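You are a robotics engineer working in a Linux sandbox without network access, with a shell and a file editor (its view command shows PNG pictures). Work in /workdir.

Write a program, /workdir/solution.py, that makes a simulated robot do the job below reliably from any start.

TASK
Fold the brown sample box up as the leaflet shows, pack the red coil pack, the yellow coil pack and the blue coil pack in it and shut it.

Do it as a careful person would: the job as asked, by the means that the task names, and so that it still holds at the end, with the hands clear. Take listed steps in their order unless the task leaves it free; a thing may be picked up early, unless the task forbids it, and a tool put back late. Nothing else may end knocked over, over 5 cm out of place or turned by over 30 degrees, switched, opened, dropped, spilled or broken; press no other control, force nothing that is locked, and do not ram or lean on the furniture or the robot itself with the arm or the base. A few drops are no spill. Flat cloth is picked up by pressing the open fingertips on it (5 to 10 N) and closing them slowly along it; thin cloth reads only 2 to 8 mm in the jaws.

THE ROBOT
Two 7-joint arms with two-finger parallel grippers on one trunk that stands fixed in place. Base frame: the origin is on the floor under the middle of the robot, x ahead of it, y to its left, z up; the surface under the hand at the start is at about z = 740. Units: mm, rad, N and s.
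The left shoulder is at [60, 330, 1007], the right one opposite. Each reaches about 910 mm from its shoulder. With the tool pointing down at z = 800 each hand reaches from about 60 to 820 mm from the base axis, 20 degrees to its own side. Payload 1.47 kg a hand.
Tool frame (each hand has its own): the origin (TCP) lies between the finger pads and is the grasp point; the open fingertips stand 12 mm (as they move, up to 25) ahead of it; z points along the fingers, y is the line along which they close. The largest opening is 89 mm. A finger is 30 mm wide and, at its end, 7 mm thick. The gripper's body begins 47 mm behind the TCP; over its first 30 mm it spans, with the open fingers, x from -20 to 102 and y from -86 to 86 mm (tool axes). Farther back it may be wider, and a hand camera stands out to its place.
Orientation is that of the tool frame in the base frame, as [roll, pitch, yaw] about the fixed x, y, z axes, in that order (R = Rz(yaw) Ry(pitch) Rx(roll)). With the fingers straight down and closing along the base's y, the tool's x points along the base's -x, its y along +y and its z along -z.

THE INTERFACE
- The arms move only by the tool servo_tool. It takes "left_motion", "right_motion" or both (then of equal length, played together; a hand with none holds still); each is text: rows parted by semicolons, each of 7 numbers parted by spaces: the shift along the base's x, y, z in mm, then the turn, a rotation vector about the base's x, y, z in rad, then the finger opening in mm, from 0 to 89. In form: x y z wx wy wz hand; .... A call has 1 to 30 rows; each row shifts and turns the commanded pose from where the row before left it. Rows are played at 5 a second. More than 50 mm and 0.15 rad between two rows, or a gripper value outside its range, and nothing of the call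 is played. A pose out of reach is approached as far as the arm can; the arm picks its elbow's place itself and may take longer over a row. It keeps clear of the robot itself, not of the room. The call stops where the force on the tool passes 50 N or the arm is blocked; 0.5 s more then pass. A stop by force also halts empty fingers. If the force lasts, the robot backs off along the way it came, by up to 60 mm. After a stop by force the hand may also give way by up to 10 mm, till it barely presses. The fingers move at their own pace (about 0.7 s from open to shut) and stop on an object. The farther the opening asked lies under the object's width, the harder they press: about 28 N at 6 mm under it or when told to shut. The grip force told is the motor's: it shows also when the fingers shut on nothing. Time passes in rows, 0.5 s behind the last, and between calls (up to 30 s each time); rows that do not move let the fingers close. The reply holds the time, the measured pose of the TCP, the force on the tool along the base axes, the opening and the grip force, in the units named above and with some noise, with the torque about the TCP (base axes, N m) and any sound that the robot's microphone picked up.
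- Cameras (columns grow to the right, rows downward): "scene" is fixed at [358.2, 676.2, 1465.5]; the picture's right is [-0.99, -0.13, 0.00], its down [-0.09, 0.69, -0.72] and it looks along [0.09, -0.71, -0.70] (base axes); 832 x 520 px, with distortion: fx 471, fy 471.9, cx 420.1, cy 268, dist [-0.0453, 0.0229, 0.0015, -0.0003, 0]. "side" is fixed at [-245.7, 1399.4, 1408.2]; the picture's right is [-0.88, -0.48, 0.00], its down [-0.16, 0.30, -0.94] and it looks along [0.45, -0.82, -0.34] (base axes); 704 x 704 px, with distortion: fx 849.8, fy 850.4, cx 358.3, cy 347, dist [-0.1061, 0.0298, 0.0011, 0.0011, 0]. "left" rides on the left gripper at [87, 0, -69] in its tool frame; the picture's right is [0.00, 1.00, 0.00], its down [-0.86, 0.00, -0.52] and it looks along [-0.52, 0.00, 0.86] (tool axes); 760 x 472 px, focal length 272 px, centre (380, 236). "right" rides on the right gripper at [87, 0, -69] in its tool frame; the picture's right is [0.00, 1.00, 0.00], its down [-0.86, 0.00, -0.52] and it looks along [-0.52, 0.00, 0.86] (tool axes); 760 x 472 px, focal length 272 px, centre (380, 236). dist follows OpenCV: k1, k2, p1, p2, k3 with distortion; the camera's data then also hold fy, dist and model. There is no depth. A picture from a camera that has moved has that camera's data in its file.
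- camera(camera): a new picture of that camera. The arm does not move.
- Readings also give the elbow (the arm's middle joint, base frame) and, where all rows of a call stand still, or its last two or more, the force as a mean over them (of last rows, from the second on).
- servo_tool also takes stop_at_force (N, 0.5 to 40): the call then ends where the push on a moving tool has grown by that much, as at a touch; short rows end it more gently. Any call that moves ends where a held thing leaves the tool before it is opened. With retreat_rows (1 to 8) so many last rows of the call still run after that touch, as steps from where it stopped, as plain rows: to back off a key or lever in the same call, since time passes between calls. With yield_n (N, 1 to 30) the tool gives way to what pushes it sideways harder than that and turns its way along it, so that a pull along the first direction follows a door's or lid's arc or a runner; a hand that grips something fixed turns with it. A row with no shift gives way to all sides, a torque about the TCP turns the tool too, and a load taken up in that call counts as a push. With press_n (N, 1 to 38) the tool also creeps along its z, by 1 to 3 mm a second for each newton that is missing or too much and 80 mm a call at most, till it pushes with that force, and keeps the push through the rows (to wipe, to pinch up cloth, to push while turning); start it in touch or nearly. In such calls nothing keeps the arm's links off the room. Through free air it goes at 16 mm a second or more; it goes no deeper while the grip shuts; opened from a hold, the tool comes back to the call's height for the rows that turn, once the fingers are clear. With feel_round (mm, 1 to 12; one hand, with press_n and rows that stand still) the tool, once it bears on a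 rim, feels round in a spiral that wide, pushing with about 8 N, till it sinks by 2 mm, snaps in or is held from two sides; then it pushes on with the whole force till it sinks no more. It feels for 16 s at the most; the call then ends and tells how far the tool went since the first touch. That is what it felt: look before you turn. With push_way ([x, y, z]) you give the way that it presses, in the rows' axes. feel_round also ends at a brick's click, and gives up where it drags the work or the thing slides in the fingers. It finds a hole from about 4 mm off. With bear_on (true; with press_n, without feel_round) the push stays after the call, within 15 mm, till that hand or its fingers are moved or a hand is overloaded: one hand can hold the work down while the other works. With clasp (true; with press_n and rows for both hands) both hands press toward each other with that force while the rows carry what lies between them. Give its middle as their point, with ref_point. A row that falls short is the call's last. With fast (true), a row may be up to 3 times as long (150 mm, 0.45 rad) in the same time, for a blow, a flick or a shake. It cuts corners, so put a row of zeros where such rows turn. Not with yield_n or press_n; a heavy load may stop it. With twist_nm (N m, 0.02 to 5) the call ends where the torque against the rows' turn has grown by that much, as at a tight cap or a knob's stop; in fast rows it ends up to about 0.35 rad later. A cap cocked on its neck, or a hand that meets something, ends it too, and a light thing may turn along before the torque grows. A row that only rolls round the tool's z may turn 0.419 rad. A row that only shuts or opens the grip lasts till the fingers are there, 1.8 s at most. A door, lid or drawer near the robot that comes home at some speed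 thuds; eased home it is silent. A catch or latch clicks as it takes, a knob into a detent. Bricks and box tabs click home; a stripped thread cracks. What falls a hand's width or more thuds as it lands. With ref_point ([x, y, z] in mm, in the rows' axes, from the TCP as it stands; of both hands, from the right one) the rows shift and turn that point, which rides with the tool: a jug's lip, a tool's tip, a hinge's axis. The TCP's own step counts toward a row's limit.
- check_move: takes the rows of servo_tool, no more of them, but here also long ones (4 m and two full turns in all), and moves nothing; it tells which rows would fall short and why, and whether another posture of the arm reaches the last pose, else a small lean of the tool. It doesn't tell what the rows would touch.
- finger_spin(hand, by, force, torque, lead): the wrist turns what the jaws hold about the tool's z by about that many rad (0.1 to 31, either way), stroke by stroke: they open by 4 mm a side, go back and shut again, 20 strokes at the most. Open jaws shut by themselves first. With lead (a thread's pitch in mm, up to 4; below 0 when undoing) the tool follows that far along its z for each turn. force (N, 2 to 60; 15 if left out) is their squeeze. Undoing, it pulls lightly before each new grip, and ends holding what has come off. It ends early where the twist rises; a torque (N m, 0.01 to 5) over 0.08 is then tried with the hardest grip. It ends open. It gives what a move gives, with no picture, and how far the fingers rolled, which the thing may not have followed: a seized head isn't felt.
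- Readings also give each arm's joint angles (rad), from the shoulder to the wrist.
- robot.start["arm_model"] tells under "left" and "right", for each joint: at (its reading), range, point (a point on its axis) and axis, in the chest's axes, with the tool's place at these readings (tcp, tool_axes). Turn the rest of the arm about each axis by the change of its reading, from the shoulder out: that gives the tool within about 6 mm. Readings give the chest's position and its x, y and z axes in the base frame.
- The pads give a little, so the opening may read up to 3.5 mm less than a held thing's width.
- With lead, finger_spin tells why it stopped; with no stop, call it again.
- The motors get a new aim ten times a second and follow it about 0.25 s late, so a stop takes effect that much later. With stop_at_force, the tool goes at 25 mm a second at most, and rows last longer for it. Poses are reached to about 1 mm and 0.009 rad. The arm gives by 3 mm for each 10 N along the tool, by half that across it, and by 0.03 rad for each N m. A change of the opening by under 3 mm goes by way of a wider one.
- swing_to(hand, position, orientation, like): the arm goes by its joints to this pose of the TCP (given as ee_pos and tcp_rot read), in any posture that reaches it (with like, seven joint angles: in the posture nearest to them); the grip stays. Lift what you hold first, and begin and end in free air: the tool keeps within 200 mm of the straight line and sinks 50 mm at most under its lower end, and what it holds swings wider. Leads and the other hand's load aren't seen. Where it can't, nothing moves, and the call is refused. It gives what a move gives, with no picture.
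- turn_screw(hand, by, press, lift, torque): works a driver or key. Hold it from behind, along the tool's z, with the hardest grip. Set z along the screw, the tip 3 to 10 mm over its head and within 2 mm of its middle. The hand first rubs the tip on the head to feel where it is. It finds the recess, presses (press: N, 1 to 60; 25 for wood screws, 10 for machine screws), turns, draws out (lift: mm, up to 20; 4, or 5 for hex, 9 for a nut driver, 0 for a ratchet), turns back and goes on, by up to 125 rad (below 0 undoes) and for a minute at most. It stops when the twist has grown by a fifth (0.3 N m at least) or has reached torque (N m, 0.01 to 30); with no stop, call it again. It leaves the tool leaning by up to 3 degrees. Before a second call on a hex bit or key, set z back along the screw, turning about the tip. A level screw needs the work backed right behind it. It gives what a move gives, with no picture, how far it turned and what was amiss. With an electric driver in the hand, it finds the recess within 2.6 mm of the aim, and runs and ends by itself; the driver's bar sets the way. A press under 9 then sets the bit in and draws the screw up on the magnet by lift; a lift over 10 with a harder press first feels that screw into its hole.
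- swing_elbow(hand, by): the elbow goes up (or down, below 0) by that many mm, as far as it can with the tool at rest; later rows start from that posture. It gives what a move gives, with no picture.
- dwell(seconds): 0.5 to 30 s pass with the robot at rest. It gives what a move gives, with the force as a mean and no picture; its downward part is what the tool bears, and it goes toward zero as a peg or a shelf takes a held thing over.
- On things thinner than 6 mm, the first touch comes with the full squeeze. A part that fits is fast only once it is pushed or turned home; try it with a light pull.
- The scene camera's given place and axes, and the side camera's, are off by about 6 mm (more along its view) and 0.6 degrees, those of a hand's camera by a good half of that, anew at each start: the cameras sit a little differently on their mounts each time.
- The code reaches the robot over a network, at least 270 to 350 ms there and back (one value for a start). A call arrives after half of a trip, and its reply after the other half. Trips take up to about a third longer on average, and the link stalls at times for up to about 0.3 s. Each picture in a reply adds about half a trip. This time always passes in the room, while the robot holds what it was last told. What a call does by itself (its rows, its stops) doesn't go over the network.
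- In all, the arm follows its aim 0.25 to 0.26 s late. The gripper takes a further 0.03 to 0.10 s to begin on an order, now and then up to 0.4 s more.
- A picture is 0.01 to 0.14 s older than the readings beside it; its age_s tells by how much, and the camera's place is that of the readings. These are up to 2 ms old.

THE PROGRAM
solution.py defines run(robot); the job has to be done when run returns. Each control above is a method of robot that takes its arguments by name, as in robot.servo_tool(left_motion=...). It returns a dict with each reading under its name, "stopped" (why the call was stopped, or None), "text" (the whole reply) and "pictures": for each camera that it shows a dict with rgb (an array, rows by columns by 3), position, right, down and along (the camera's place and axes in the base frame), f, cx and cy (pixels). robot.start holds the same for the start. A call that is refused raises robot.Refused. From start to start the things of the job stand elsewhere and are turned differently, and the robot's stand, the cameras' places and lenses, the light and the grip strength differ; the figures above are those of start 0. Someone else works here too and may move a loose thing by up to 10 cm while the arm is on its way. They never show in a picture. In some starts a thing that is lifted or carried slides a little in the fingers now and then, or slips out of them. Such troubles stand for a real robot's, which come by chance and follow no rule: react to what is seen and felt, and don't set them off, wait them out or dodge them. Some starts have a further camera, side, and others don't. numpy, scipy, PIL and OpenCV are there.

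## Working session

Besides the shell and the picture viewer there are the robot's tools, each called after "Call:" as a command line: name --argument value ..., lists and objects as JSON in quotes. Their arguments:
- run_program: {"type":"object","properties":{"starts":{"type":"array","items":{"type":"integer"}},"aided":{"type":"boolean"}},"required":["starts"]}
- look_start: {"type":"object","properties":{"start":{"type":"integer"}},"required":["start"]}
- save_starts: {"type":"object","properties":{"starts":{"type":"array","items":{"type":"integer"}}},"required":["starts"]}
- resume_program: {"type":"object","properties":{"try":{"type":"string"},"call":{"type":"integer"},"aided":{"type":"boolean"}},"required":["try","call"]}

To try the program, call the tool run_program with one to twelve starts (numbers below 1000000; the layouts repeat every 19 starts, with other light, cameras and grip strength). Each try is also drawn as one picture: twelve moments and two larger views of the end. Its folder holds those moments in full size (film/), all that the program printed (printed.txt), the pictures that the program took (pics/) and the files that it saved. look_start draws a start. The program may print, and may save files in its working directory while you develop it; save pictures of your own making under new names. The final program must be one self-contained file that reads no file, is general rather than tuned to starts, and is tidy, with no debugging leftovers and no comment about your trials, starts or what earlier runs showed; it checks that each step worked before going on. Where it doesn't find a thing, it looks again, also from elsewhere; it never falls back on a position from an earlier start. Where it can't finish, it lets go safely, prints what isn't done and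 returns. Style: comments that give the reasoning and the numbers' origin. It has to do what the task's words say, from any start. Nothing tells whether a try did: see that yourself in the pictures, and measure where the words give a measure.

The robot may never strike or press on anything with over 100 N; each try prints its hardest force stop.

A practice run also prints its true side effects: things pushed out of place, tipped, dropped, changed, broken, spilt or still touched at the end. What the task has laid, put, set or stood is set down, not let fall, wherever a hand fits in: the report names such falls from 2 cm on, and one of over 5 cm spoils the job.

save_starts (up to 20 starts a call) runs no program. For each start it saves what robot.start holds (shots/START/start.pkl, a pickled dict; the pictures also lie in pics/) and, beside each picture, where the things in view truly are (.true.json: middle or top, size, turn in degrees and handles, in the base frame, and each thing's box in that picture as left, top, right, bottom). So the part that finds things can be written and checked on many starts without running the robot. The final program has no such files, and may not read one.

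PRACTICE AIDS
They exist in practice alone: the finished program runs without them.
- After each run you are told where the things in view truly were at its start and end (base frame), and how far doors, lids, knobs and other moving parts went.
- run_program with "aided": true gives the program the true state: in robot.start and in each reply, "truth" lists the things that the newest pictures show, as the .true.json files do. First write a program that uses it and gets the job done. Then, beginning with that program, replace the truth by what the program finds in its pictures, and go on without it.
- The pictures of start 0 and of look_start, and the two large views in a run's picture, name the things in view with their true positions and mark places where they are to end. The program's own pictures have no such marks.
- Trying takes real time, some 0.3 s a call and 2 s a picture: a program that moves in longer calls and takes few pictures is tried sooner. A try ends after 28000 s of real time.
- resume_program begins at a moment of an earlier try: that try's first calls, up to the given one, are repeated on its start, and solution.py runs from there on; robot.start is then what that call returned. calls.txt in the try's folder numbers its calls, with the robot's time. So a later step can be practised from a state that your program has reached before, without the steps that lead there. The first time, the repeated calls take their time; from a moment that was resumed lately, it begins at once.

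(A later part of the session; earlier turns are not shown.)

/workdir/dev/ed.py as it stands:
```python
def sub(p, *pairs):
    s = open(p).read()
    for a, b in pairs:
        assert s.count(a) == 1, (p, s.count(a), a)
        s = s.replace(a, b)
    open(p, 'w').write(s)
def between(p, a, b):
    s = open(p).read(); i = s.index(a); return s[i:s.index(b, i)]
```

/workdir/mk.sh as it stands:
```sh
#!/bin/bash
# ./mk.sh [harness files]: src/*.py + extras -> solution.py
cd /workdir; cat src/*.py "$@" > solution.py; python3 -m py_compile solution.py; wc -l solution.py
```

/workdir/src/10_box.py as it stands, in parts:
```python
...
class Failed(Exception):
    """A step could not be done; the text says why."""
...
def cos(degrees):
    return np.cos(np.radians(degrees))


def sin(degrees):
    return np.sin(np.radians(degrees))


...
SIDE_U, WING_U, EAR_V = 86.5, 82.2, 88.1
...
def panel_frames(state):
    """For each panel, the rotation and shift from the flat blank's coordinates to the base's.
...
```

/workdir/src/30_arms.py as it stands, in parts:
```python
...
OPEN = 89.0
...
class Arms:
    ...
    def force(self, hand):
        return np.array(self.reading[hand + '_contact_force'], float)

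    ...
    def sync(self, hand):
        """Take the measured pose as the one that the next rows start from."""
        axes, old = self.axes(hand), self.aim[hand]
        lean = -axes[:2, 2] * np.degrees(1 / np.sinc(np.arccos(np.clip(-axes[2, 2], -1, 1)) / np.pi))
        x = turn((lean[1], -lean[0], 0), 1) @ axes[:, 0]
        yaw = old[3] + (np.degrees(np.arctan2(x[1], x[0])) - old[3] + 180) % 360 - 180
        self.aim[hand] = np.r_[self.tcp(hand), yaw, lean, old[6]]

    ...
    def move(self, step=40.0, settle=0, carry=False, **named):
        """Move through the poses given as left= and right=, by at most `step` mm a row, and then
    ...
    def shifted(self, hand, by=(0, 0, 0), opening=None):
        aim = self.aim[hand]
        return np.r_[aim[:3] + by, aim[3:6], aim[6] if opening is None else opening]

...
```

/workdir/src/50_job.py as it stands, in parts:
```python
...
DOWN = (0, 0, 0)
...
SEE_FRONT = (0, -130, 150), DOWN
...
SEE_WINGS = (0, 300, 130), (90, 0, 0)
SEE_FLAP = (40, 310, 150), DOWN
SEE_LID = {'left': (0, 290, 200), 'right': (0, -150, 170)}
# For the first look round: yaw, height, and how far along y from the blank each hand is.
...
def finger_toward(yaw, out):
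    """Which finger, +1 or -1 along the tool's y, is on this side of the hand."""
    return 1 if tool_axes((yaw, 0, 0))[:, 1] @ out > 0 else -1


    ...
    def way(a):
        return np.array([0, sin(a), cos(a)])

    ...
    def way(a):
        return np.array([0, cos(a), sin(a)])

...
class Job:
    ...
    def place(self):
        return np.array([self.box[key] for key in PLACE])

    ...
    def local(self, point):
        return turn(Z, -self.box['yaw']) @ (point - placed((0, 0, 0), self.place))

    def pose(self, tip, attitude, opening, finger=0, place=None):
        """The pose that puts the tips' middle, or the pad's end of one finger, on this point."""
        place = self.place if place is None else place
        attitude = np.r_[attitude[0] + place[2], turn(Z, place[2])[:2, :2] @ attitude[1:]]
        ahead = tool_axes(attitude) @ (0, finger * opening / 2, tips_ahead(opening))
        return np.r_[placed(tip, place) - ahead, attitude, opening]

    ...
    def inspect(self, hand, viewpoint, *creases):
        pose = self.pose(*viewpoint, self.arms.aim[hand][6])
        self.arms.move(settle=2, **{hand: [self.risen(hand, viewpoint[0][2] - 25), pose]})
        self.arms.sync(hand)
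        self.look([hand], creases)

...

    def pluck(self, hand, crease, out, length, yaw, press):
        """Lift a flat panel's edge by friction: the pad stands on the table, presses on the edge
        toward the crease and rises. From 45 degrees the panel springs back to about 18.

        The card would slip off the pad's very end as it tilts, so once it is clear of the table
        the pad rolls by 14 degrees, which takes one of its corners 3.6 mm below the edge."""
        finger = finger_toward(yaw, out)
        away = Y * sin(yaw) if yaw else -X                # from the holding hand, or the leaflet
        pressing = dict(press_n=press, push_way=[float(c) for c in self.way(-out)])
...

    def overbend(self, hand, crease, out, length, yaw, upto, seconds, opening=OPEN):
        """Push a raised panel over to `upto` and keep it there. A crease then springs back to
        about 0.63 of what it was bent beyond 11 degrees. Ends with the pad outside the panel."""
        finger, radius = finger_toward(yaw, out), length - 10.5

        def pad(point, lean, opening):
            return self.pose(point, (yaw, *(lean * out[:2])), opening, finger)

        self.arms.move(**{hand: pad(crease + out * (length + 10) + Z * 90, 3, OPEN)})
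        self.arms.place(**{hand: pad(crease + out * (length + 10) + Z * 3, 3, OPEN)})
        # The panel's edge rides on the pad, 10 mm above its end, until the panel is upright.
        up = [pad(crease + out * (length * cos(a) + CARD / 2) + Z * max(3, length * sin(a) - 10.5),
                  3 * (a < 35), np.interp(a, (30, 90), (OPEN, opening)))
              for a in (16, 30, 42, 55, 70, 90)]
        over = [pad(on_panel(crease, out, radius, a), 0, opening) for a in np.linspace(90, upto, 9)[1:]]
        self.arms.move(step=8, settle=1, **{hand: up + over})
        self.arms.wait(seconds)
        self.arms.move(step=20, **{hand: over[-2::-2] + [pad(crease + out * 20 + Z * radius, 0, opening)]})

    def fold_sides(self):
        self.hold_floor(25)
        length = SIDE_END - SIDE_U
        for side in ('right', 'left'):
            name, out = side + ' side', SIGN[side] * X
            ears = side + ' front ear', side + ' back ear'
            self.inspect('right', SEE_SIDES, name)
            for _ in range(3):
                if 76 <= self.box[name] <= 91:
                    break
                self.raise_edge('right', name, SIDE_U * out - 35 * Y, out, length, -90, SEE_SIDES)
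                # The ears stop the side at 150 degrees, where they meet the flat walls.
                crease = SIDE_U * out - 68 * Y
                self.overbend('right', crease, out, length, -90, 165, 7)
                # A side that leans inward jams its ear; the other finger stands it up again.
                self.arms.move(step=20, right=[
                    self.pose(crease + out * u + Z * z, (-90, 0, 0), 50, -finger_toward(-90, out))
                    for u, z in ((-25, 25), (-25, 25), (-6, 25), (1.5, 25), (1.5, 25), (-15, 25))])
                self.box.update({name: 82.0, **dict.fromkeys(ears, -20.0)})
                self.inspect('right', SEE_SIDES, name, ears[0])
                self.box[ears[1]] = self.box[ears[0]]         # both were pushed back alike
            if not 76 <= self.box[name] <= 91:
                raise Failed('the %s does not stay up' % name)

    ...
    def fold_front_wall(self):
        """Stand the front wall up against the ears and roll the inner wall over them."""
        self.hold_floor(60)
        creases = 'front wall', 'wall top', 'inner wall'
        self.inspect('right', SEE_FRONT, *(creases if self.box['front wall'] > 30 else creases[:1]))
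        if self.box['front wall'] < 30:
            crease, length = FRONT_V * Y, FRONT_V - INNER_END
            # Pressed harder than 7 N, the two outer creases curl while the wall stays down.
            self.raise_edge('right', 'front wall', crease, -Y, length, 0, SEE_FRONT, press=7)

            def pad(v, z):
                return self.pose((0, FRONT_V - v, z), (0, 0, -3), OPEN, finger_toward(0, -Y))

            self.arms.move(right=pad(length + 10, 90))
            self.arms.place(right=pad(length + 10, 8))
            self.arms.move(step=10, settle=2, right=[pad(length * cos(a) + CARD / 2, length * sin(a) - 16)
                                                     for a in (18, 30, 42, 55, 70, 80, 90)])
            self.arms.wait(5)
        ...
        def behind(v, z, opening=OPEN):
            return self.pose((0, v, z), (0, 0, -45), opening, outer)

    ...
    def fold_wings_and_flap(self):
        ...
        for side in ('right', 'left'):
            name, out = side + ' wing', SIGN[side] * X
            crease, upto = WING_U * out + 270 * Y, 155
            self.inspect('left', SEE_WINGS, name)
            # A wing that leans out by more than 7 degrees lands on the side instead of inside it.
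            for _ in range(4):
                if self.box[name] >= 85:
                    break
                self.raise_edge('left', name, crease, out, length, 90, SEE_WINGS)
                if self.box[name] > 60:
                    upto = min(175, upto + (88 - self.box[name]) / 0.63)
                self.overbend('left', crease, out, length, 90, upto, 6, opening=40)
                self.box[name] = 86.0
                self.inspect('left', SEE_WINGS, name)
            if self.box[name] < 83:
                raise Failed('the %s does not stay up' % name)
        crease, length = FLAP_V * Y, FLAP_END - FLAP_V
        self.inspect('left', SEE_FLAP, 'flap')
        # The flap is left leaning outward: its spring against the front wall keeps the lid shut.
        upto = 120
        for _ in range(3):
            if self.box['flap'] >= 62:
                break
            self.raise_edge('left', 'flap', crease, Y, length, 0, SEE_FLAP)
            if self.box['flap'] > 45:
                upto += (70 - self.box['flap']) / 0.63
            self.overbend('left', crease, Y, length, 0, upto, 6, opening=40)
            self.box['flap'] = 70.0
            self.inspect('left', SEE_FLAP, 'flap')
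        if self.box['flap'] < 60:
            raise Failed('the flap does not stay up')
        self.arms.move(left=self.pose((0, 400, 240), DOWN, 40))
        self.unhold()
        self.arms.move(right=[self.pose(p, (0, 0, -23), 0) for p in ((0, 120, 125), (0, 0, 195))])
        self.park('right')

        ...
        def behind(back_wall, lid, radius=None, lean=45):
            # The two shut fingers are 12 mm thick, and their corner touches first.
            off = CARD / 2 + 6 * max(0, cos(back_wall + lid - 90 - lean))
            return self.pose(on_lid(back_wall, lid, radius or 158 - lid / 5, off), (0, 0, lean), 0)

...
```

View /workdir/pics/m.png

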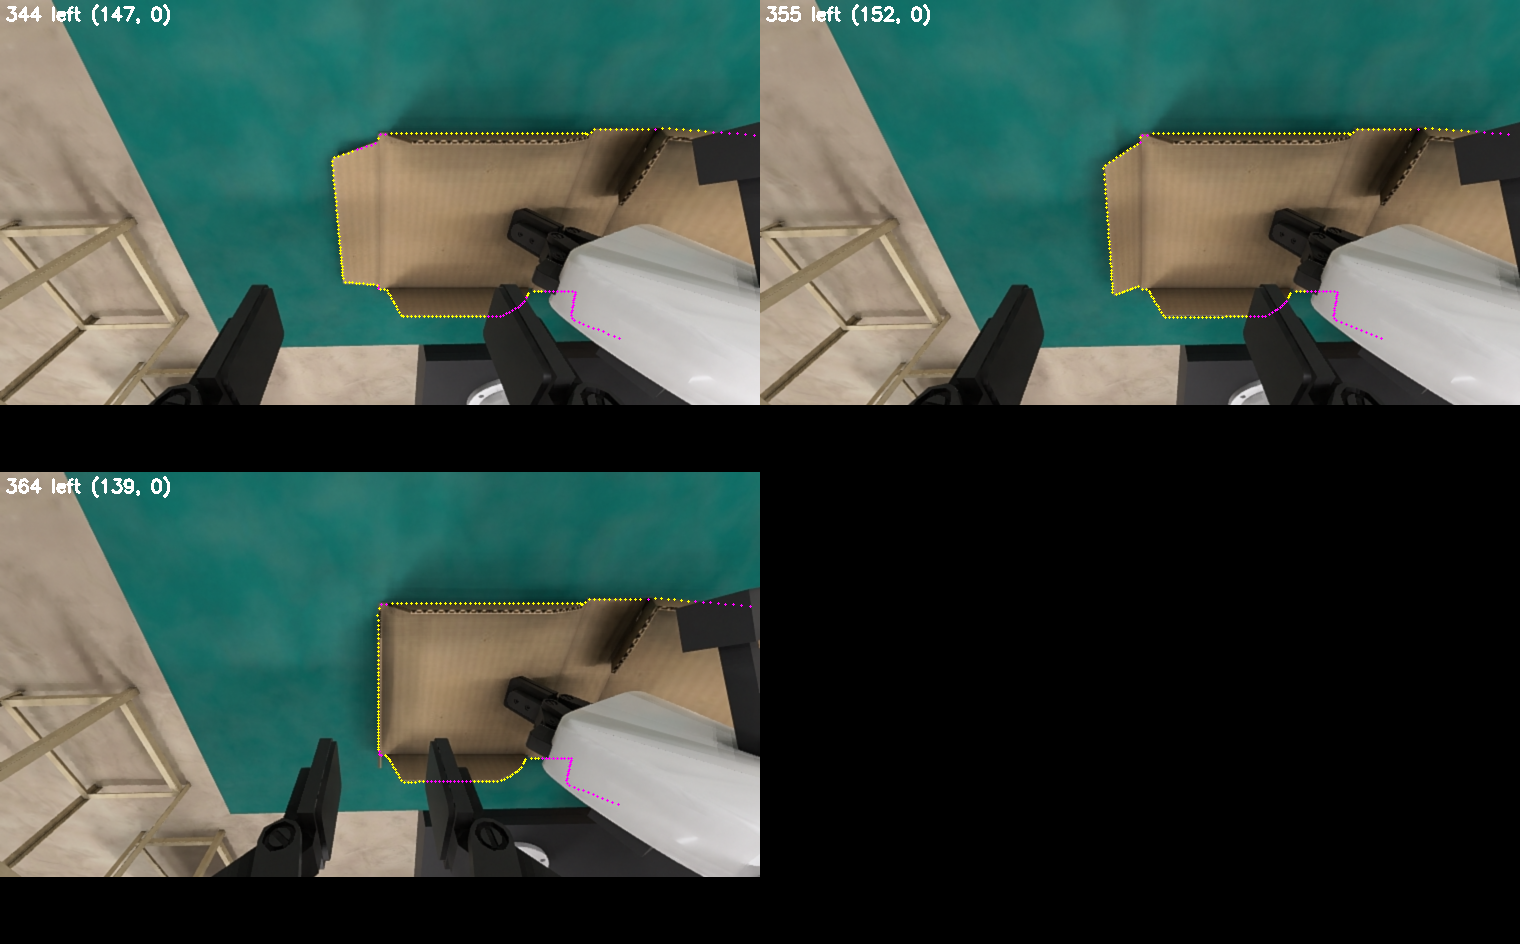

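```bash
cd /workdir && python3 - <<'EOF'
exec(open('/workdir/dev/ed.py').read())
p='/workdir/src/50_job.py'
s=open(p).read()
a=s.index('    def pluck('); b=s.index('    def overbend(')
s=s[:a]+'''    def pluck(self, hand, name, crease, out, length, yaw):
        """Lift a panel's edge by friction: the pad stands on the table, presses on the edge
        toward the crease and rises. From 45 degrees the panel springs back to about 18."""
        finger, attitude = finger_toward(yaw, out), (yaw, *(3 * out[:2]))
        inward = [float(c) for c in self.way(-out)]
        R, t = panel_frames(self.box)[name]
        edge = self.local(R @ (crease + out * length) + t) - crease
        reach = edge @ out
        if edge[2] < 4:
            # Only the pad's very end meets this edge, and needs a hard press not to slip. Under
            # that a row of panels curls at its outer creases, 49 mm from the edge.
            press, radius, first, last = 15, min(length, 49), 0, 45
        else:
            press, radius, first, last = 8, np.hypot(reach, edge[2]), np.degrees(edge[2] / length), 50

        def beside(gap, height):
            return self.pose(crease + out * (reach + gap) + Z * height, attitude, OPEN, finger)

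        def rise(angles):
            arc = [self.way(radius * (out * cos(a) + Z * sin(a))) for a in angles]
            self.arms.move(press_n=press, push_way=inward,
                           **{hand: [self.arms.shifted(hand, point - arc[0]) for point in arc[1:]]})
            return first + np.degrees(self.tip(hand, finger)[2] / radius)

        self.arms.move(**{hand: beside(5, 90)})
        self.arms.place(**{hand: beside(5, 12)})
        self.arms.move(step=3, settle=2, **{hand: beside(5, -0.6)})
        gap = self.tip(hand, finger)[2] - 0.3
        if gap < 2:
            # The finger is to slide on the table with 2.5 N; the arm gives 0.3 mm a newton.
            height = -0.6 - max(gap, 0) + 0.3 * (self.arms.force(hand)[2] - 2.5)
            self.arms.move(settle=3, press_n=5, push_way=inward, **{hand: beside(1, height)})
            tip = self.tip(hand, finger)
            if tip[2] < 1.8 and abs((tip - crease) @ out - reach) < 4:
                angle = rise(first + np.degrees(np.linspace(0, 10, 7) / radius))
                if -self.arms.force(hand) @ inward > press / 2:
                    rise(np.linspace(angle, last, 12 if radius < 60 else 20))
        self.arms.move(step=15, settle=2, **{hand: beside(14, max(12, self.tip(hand, finger)[2]))})
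        self.arms.sync(hand)

    def raise_edge(self, hand, names, crease, out, length, yaw, viewpoint):
        """Pluck at a row of panels until the first stays up far enough for a pad to get behind."""
        for _ in range(6):
            if self.box[names[0]] >= 11:
                return
            self.pluck(hand, names[-1], crease, out, length, yaw)
            self.inspect(hand, viewpoint, *names)
        if self.box[names[0]] < 11:
            raise Failed('the %s does not come up from the table' % names[0])

'''+s[b:]
open(p,'w').write(s)
sub(p,
("self.raise_edge('right', name, SIDE_U","self.raise_edge('right', [name], SIDE_U"),
("""            # Pressed harder than 7 N, the two outer creases curl while the wall stays down.
            self.raise_edge('right', 'front wall', crease, -Y, length, 0, SEE_FRONT, press=7)
""","""            self.raise_edge('right', creases[::2], crease, -Y, length, 0, SEE_FRONT)
"""),
("*(creases if self.box['front wall'] > 30 else creases[:1]))","*(creases if self.box['front wall'] > 30 else creases[::2]))"),
("""                self.raise_edge('left', name, crease, out, length, 90, SEE_WINGS)
                if self.box[name] > 60:
                    upto = min(175, upto + (88 - self.box[name]) / 0.63)
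                self.overbend('left', crease, out, length, 90, upto, 6, opening=40)
                self.box[name] = 86.0
                self.inspect('left', SEE_WINGS, name)
""","""                self.raise_edge('left', [name], crease, out, length, 90, SEE_WINGS)
                self.overbend('left', crease, out, length, 90, upto, 6, opening=40)
                self.box[name] = 86.0
                self.inspect('left', SEE_WINGS, name)
                if self.box[name] > 60:
                    upto = min(175, upto + (88 - self.box[name]) / 0.63)
"""),
("""        self.inspect('left', SEE_FLAP, 'flap')
        # The flap""","""        self.inspect('left', SEE_FLAT_FLAP if self.box['flap'] < 30 else SEE_FLAP, 'flap')
        # The flap"""),
("""            self.raise_edge('left', 'flap', crease, Y, length, 0, SEE_FLAP)
            if self.box['flap'] > 45:
                upto += (70 - self.box['flap']) / 0.63
            self.overbend('left', crease, Y, length, 0, upto, 6, opening=40)
            self.box['flap'] = 70.0
            self.inspect('left', SEE_FLAP, 'flap')
""","""            self.raise_edge('left', ['flap'], crease, Y, length, 0, SEE_FLAT_FLAP)
            self.overbend('left', crease, Y, length, 0, upto, 6, opening=40)
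            self.box['flap'] = 70.0
            self.inspect('left', SEE_FLAP, 'flap')
            if self.box['flap'] > 50:
                upto += (70 - self.box['flap']) / 0.63
"""),
("SEE_FLAP = (40, 310, 150), DOWN\n","SEE_FLAT_FLAP = (40, 380, 150), DOWN\nSEE_FLAP = (40, 300, 150), DOWN\n"),
)
EOF
./mk.sh dev/harness.py
```

```text
1501 solution.py
```

Call:
run_program --starts '[9,24,11,16]' --aided true

```text
start 9: the program ran to its end; ended at 829 s after 424 calls; force stops 0; side effects: none; picture: runs/031_start9/film.png
truly, at the start (base frame, mm): brown sample box middle [468.0, 164.0, 741.0], turned 15.0 degrees; red coil pack middle [562.0, -100.0, 757.0], turned -143.0 degrees; brown sample box inside top [467.0, 166.0, 743.0], turned 15.0 degrees; yellow coil pack middle [600.0, -154.0, 757.0], turned -148.0 degrees; blue coil pack middle [638.0, -208.0, 757.0], turned -144.0 degrees; brown sample box back wall middle [439.0, 276.0, 741.0], turned to -0.0 degrees (shut 90.0, open 0.0); brown sample box left back ear middle [332.0, 248.0, 741.0], turned to 0.0 degrees (shut 90.0, open 0.0); brown sample box left side middle [360.0, 136.0, 741.0], turned to 0.0 degrees (shut 90.0, open 0.0); brown sample box right back ear middle [546.0, 303.0, 741.0], turned to 0.0 degrees (shut 90.0, open 0.0); sample board middle [600.0, -154.0, 743.0], turned -145.0 degrees; brown sample box right side middle [575.0, 192.0, 741.0], turned to 0.0 degrees (shut 90.0, open 0.0); brown sample box lid middle [411.0, 383.0, 741.0], turned to 0.0 degrees (shut 90.0, open 0.0); brown sample box inner wall middle [510.0, -1.0, 741.0], turned to 0.0 degrees (shut 90.0, open 0.0); brown sample box front wall middle [497.0, 52.0, 741.0], turned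 to -0.0 degrees (shut 90.0, open 0.0); brown sample box left lid wing middle [313.0, 361.0, 741.0], turned to 0.0 degrees (shut 90.0, open 0.0); brown sample box left front ear middle [390.0, 23.0, 741.0], turned to -0.0 degrees (shut 90.0, open 0.0)
truly, at the end (base frame, mm): brown sample box middle [461.0, 153.0, 741.0], turned 0.0 degrees; red coil pack middle [509.0, 161.0, 754.0], turned 91.0 degrees; brown sample box inside top [461.0, 155.0, 743.0], turned 0.0 degrees; yellow coil pack middle [479.0, 113.0, 779.0], turned 124.0 degrees; blue coil pack middle [638.0, -208.0, 757.0], turned -144.0 degrees; brown sample box wall top middle [462.0, 64.0, 790.0], turned to 86.9 degrees (shut 90.0, open 0.0); brown sample box right front ear middle [519.0, 65.0, 766.0], turned to 89.6 degrees (shut 90.0, open 0.0); brown sample box inner wall middle [462.0, 68.0, 766.0], turned to 92.2 degrees (shut 90.0, open 0.0); brown sample box front wall middle [462.0, 61.0, 766.0], turned to 89.4 degrees (shut 90.0, open 0.0); brown sample box right side middle [548.0, 154.0, 766.0], turned to 89.4 degrees (shut 90.0, open 0.0); brown sample box left front ear middle [404.0, 64.0, 766.0], turned to 89.6 degrees (shut 90.0, open 0.0); brown sample box lid flap middle [459.0, 425.0, 883.0], turned to 66.2 degrees (shut 90.0, open 0.0); brown sample box left side middle [374.0, 152.0, 766.0], turned to 89.5 degrees (shut 90.0, open 0.0); brown sample box right back ear middle [520.0, 244.0, 766.0], turned to 84.6 degrees (shut 90.0, open 0.0); brown sample box left back ear middle [400.0, 243.0, 766.0], turned to 84.7 degrees (shut 90.0, open 0.0); brown sample box back wall middle [460.0, 264.0, 755.0], turned to 34.6 degrees (shut 90.0, open 0.0)
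truly, parts that move: brown sample box back wall turns from 90 (shut) to 0 (open) degrees: -0 at the start, -0.2 to 90.5 on the way, 34.6 at the end; brown sample box left back ear turns from 90 (shut) to 0 (open) degrees: 0 at the start, -54.4 to 137 on the way, 84.7 at the end; brown sample box left side turns from 90 (shut) to 0 (open) degrees: 0 at the start, 0 to 153.4 on the way, 89.5 at the end; brown sample box right back ear turns from 90 (shut) to 0 (open) degrees: 0 at the start, -27.9 to 137.4 on the way, 84.6 at the end; brown sample box right side turns from 90 (shut) to 0 (open) degrees: 0 at the start, 0 to 146.5 on the way, 89.4 at the end; brown sample box lid turns from 90 (shut) to 0 (open) degrees: 0 at the start, -1.3 to 0.5 on the way, -1.3 at the end; brown sample box inner wall turns from 90 (shut) to 0 (open) degrees: 0 at the start, 0 to 109.1 on the way, 92.2 at the end; brown sample box front wall turns from 90 (shut) to 0 (open) degrees: -0 at the start, -0.1 to 90.7 on the way, 89.4 at the end
Could not pack the yellow coil pack: the pack does not go down into the box.
Could not pack the yellow coil pack: the yellow pack does not lie flat and still.
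Could not pack the yellow coil pack: the yellow pack does not lie flat and still.
Could not pack the yellow coil pack: the yellow pack does not lie flat and still.
Not done: pack the yellow coil pack; pack the blue coil pack; swing the lid over; shut the box.
t=829 bw=35 fw=89 iw=92 lbe=85 lfe=90 ls=90 lf=66 rbe=85 rfe=90 rs=89 wt=87

start 24: the program ran to its end; ended at 934 s after 430 calls; force stops 0; side effects: none; picture: runs/031_start24/film.png
truly, at the start (base frame, mm): brown sample box middle [469.0, 231.0, 741.0], turned 31.0 degrees; red coil pack middle [482.0, -188.0, 757.0], turned 37.0 degrees; brown sample box inside top [468.0, 233.0, 743.0], turned 31.0 degrees; yellow coil pack middle [445.0, -133.0, 757.0], turned 32.0 degrees; blue coil pack middle [407.0, -79.0, 757.0], turned 36.0 degrees; brown sample box left side middle [375.0, 174.0, 741.0], turned to 0.0 degrees (shut 90.0, open 0.0); brown sample box left front ear middle [435.0, 74.0, 741.0], turned to -0.0 degrees (shut 90.0, open 0.0); brown sample box front wall middle [529.0, 132.0, 741.0], turned to -0.0 degrees (shut 90.0, open 0.0); brown sample box wall top middle [543.0, 108.0, 741.0], turned to -0.0 degrees (shut 90.0, open 0.0); brown sample box inner wall middle [557.0, 85.0, 741.0], turned to 0.0 degrees (shut 90.0, open 0.0); brown sample box left back ear middle [315.0, 273.0, 741.0], turned to 0.0 degrees (shut 90.0, open 0.0); brown sample box back wall middle [410.0, 330.0, 741.0], turned to -0.0 degrees (shut 90.0, open 0.0); sample board middle [445.0, -133.0, 743.0], turned 35.0 degrees; brown sample box right side middle [564.0, 288.0, 741.0], turned to -0.0 degrees (shut 90.0, open 0.0); brown sample box right front ear middle [625.0, 188.0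, 741.0], turned to -0.0 degrees (shut 90.0, open 0.0); brown sample box right back ear middle [505.0, 387.0, 741.0], turned to 0.0 degrees (shut 90.0, open 0.0)
truly, at the end (base frame, mm): brown sample box middle [461.0, 153.0, 741.0], turned -1.0 degrees; red coil pack middle [513.0, 156.0, 754.0], turned 88.0 degrees; brown sample box inside top [461.0, 155.0, 743.0], turned -1.0 degrees; yellow coil pack middle [459.0, 154.0, 754.0], turned -91.0 degrees; blue coil pack middle [412.0, 154.0, 754.0], turned -90.0 degrees; brown sample box wall top middle [459.0, 65.0, 790.0], turned to 86.2 degrees (shut 90.0, open 0.0); brown sample box front wall middle [459.0, 61.0, 766.0], turned to 89.4 degrees (shut 90.0, open 0.0); brown sample box inner wall middle [459.0, 68.0, 766.0], turned to 93.0 degrees (shut 90.0, open 0.0); brown sample box lid flap middle [459.0, 73.0, 763.0], turned to 85.6 degrees (shut 90.0, open 0.0); brown sample box left front ear middle [402.0, 66.0, 766.0], turned to 89.6 degrees (shut 90.0, open 0.0); brown sample box right front ear middle [517.0, 64.0, 766.0], turned to 89.6 degrees (shut 90.0, open 0.0); brown sample box lid middle [461.0, 160.0, 786.0], turned to 94.2 degrees (shut 90.0, open 0.0); sample board middle [441.0, -138.0, 743.0], turned 37.0 degrees; brown sample box left side middle [374.0, 154.0, 766.0], turned to 89.6 degrees (shut 90.0, open 0.0); brown sample box left lid wing middle [378.0, 159.0, 767.0], turned to 88.0 degrees (shut 90.0, open 0.0); brown sample box right side middle [547.0, 152.0, 766.0], turned to 89.5 degrees (shut 90.0, open 0.0)
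truly, parts that move: brown sample box left side turns from 90 (shut) to 0 (open) degrees: 0 at the start, 0 to 149.8 on the way, 89.6 at the end; brown sample box left front ear turns from 90 (shut) to 0 (open) degrees: -0 at the start, -40.5 to 139 on the way, 89.6 at the end; brown sample box front wall turns from 90 (shut) to 0 (open) degrees: -0 at the start, -0.1 to 90.7 on the way, 89.4 at the end; brown sample box wall top turns from 90 (shut) to 0 (open) degrees: -0 at the start, -0 to 97.4 on the way, 86.2 at the end; brown sample box inner wall turns from 90 (shut) to 0 (open) degrees: 0 at the start, 0 to 109.2 on the way, 93 at the end; brown sample box left back ear turns from 90 (shut) to 0 (open) degrees: 0 at the start, -40.5 to 136.2 on the way, 89.6 at the end; brown sample box back wall turns from 90 (shut) to 0 (open) degrees: -0 at the start, -0.4 to 90.5 on the way, 88 at the end; brown sample box right side turns from 90 (shut) to 0 (open) degrees: -0 at the start, -0 to 144.6 on the way, 89.5 at the end
The box is folded, packed and shut.
t=932 fw=89 iw=93 lfe=90 llw=88 ls=90 lid=94 lf=86 rfe=90 rs=90 wt=86

start 11: the program ran to its end; ended at 954 s after 444 calls; force stops 0; side effects: none; picture: runs/031_start11/film.png
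truly, at the start (base frame, mm): brown sample box middle [488.0, 240.0, 741.0], turned 33.0 degrees; red coil pack middle [402.0, -134.0, 757.0], turned -123.0 degrees; brown sample box inside top [487.0, 242.0, 743.0], turned 33.0 degrees; yellow coil pack middle [456.0, -172.0, 757.0], turned -128.0 degrees; blue coil pack middle [510.0, -210.0, 757.0], turned -124.0 degrees; sample board middle [456.0, -172.0, 743.0], turned -125.0 degrees; brown sample box left side middle [395.0, 181.0, 741.0], turned to 0.0 degrees (shut 90.0, open 0.0); brown sample box left front ear middle [458.0, 82.0, 741.0], turned to -0.0 degrees (shut 90.0, open 0.0); brown sample box left back ear middle [333.0, 278.0, 741.0], turned to 0.0 degrees (shut 90.0, open 0.0); brown sample box back wall middle [425.0, 338.0, 741.0], turned to -0.0 degrees (shut 90.0, open 0.0); brown sample box front wall middle [550.0, 143.0, 741.0], turned to -0.0 degrees (shut 90.0, open 0.0); brown sample box wall top middle [565.0, 120.0, 741.0], turned to -0.0 degrees (shut 90.0, open 0.0); brown sample box inner wall middle [580.0, 97.0, 741.0], turned to 0.0 degrees (shut 90.0, open 0.0); brown sample box right side middle [581.0, 300.0, 741.0], turned to 0.0 degrees (shut 90.0, open 0.0); brown sample box left lid wing middle [279.0, 379.0, 741.0], turned to 0.0 degrees (shut 90.0, open 0.0); brown sample box right back ear middle [519.0, 397.0, 741.0], turned to 0.0 degrees (shut 90.0, open 0.0)
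truly, at the end (base frame, mm): brown sample box middle [422.0, 151.0, 741.0], turned -1.0 degrees; red coil pack middle [469.0, 153.0, 754.0], turned -91.0 degrees; brown sample box inside top [422.0, 153.0, 743.0], turned -1.0 degrees; yellow coil pack middle [423.0, 154.0, 754.0], turned -91.0 degrees; blue coil pack middle [377.0, 153.0, 754.0], turned -91.0 degrees; brown sample box wall top middle [421.0, 62.0, 790.0], turned to 87.3 degrees (shut 90.0, open 0.0); brown sample box front wall middle [421.0, 59.0, 766.0], turned to 89.4 degrees (shut 90.0, open 0.0); brown sample box inner wall middle [421.0, 66.0, 766.0], turned to 91.8 degrees (shut 90.0, open 0.0); brown sample box lid flap middle [421.0, 70.0, 763.0], turned to 86.3 degrees (shut 90.0, open 0.0); brown sample box left front ear middle [363.0, 63.0, 766.0], turned to 89.6 degrees (shut 90.0, open 0.0); brown sample box right front ear middle [478.0, 62.0, 766.0], turned to 89.6 degrees (shut 90.0, open 0.0); brown sample box lid middle [422.0, 157.0, 786.0], turned to 93.6 degrees (shut 90.0, open 0.0); brown sample box left lid wing middle [339.0, 156.0, 767.0], turned to 87.9 degrees (shut 90.0, open 0.0); brown sample box left side middle [335.0, 152.0, 766.0], turned to 89.5 degrees (shut 90.0, open 0.0); brown sample box right lid wing middle [505.0, 153.0, 767.0], turned to 87.8 degrees (shut 90.0, open 0.0); brown sample box right side middle [509.0, 149.0, 766.0], turned to 89.5 degrees (shut 90.0, open 0.0)
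truly, parts that move: brown sample box left side turns from 90 (shut) to 0 (open) degrees: 0 at the start, 0 to 154.8 on the way, 89.5 at the end; brown sample box left front ear turns from 90 (shut) to 0 (open) degrees: -0 at the start, -58.9 to 139.9 on the way, 89.6 at the end; brown sample box left back ear turns from 90 (shut) to 0 (open) degrees: 0 at the start, -58.9 to 136.7 on the way, 89.5 at the end; brown sample box back wall turns from 90 (shut) to 0 (open) degrees: -0 at the start, -0.1 to 90.5 on the way, 88.6 at the end; brown sample box front wall turns from 90 (shut) to 0 (open) degrees: -0 at the start, -0.1 to 90.7 on the way, 89.4 at the end; brown sample box wall top turns from 90 (shut) to 0 (open) degrees: -0 at the start, -0 to 98.2 on the way, 87.3 at the end; brown sample box inner wall turns from 90 (shut) to 0 (open) degrees: 0 at the start, 0 to 108.8 on the way, 91.8 at the end; brown sample box right side turns from 90 (shut) to 0 (open) degrees: 0 at the start, 0 to 145.6 on the way, 89.5 at the end
The box is folded, packed and shut.
t=952 fw=89 iw=92 lfe=90 llw=88 ls=90 lid=94 lf=86 rfe=90 rlw=88 rs=90 wt=87

start 16: the program ran to its end; ended at 907 s after 445 calls; force stops 0; side effects: blue coil pack was let fall 3 cm into its place; picture: runs/031_start16/film.png
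truly, at the start (base frame, mm): brown sample box middle [411.0, 236.0, 741.0], turned -30.0 degrees; red coil pack middle [518.0, -118.0, 757.0], turned 161.0 degrees; brown sample box inside top [411.0, 238.0, 743.0], turned -30.0 degrees; yellow coil pack middle [495.0, -180.0, 757.0], turned 156.0 degrees; blue coil pack middle [471.0, -242.0, 757.0], turned 160.0 degrees; sample board middle [495.0, -180.0, 743.0], turned 159.0 degrees; brown sample box right side middle [506.0, 181.0, 741.0], turned to 0.0 degrees (shut 90.0, open 0.0); brown sample box front wall middle [353.0, 136.0, 741.0], turned to -0.0 degrees (shut 90.0, open 0.0); brown sample box right front ear middle [447.0, 79.0, 741.0], turned to -0.0 degrees (shut 90.0, open 0.0); brown sample box wall top middle [339.0, 112.0, 741.0], turned to -0.0 degrees (shut 90.0, open 0.0); brown sample box inner wall middle [325.0, 89.0, 741.0], turned to 0.0 degrees (shut 90.0, open 0.0); brown sample box left side middle [315.0, 291.0, 741.0], turned to 0.0 degrees (shut 90.0, open 0.0); brown sample box back wall middle [468.0, 336.0, 741.0], turned to -0.0 degrees (shut 90.0, open 0.0); brown sample box right back ear middle [564.0, 281.0, 741.0], turned to 0.0 degrees (shut 90.0, open 0.0); brown sample box left front ear middle [256.0, 190.0, 741.0], turned to -0.0 degrees (shut 90.0, open 0.0); brown sample box left back ear middle [373.0, 391.0, 741.0], turned to 0.0 degrees (shut 90.0, open 0.0)
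truly, at the end (base frame, mm): brown sample box middle [420.0, 154.0, 741.0], turned 0.0 degrees; red coil pack middle [469.0, 159.0, 754.0], turned 90.0 degrees; brown sample box inside top [420.0, 156.0, 743.0], turned 0.0 degrees; yellow coil pack middle [422.0, 157.0, 754.0], turned 90.0 degrees; blue coil pack middle [382.0, 124.0, 777.0], turned 97.0 degrees; brown sample box lid flap middle [419.0, 425.0, 884.0], turned to 68.4 degrees (shut 90.0, open 0.0); brown sample box lid middle [420.0, 357.0, 817.0], turned to -1.2 degrees (shut 90.0, open 0.0); brown sample box left lid wing middle [337.0, 349.0, 834.0], turned to 88.3 degrees (shut 90.0, open 0.0); brown sample box right lid wing middle [503.0, 350.0, 834.0], turned to 86.2 degrees (shut 90.0, open 0.0); sample board middle [495.0, -180.0, 743.0], turned 159.0 degrees; brown sample box wall top middle [420.0, 65.0, 790.0], turned to 87.0 degrees (shut 90.0, open 0.0); brown sample box front wall middle [420.0, 62.0, 766.0], turned to 89.4 degrees (shut 90.0, open 0.0); brown sample box inner wall middle [420.0, 69.0, 766.0], turned to 92.2 degrees (shut 90.0, open 0.0); brown sample box right front ear middle [478.0, 66.0, 766.0], turned to 89.6 degrees (shut 90.0, open 0.0); brown sample box left front ear middle [363.0, 65.0, 766.0], turned to 89.6 degrees (shut 90.0, open 0.0); brown sample box back wall middle [420.0, 265.0, 755.0], turned to 34.8 degrees (shut 90.0, open 0.0)
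truly, parts that move: brown sample box right side turns from 90 (shut) to 0 (open) degrees: 0 at the start, 0 to 145.6 on the way, 89.1 at the end; brown sample box front wall turns from 90 (shut) to 0 (open) degrees: -0 at the start, -0.1 to 90.6 on the way, 89.4 at the end; brown sample box right front ear turns from 90 (shut) to 0 (open) degrees: -0 at the start, -26.3 to 137.1 on the way, 89.6 at the end; brown sample box wall top turns from 90 (shut) to 0 (open) degrees: -0 at the start, -0 to 97.5 on the way, 87 at the end; brown sample box inner wall turns from 90 (shut) to 0 (open) degrees: 0 at the start, 0 to 109.6 on the way, 92.2 at the end; brown sample box left side turns from 90 (shut) to 0 (open) degrees: 0 at the start, 0 to 156.3 on the way, 89.7 at the end; brown sample box back wall turns from 90 (shut) to 0 (open) degrees: -0 at the start, -0 to 90.5 on the way, 34.8 at the end; brown sample box right back ear turns from 90 (shut) to 0 (open) degrees: 0 at the start, -26.3 to 138.7 on the way, 84.2 at the end
Could not pack the blue coil pack: the pack does not go down into the box.
Could not pack the blue coil pack: the blue pack does not lie flat and still.
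Could not pack the blue coil pack: the blue pack does not lie flat and still.
Could not pack the blue coil pack: the blue pack does not lie flat and still.
Not done: pack the blue coil pack; swing the lid over; shut the box.
t=907 bw=35 fw=89 iw=92 lfe=90 llw=88 lid=-1 lf=68 rfe=90 rlw=86 wt=87
```

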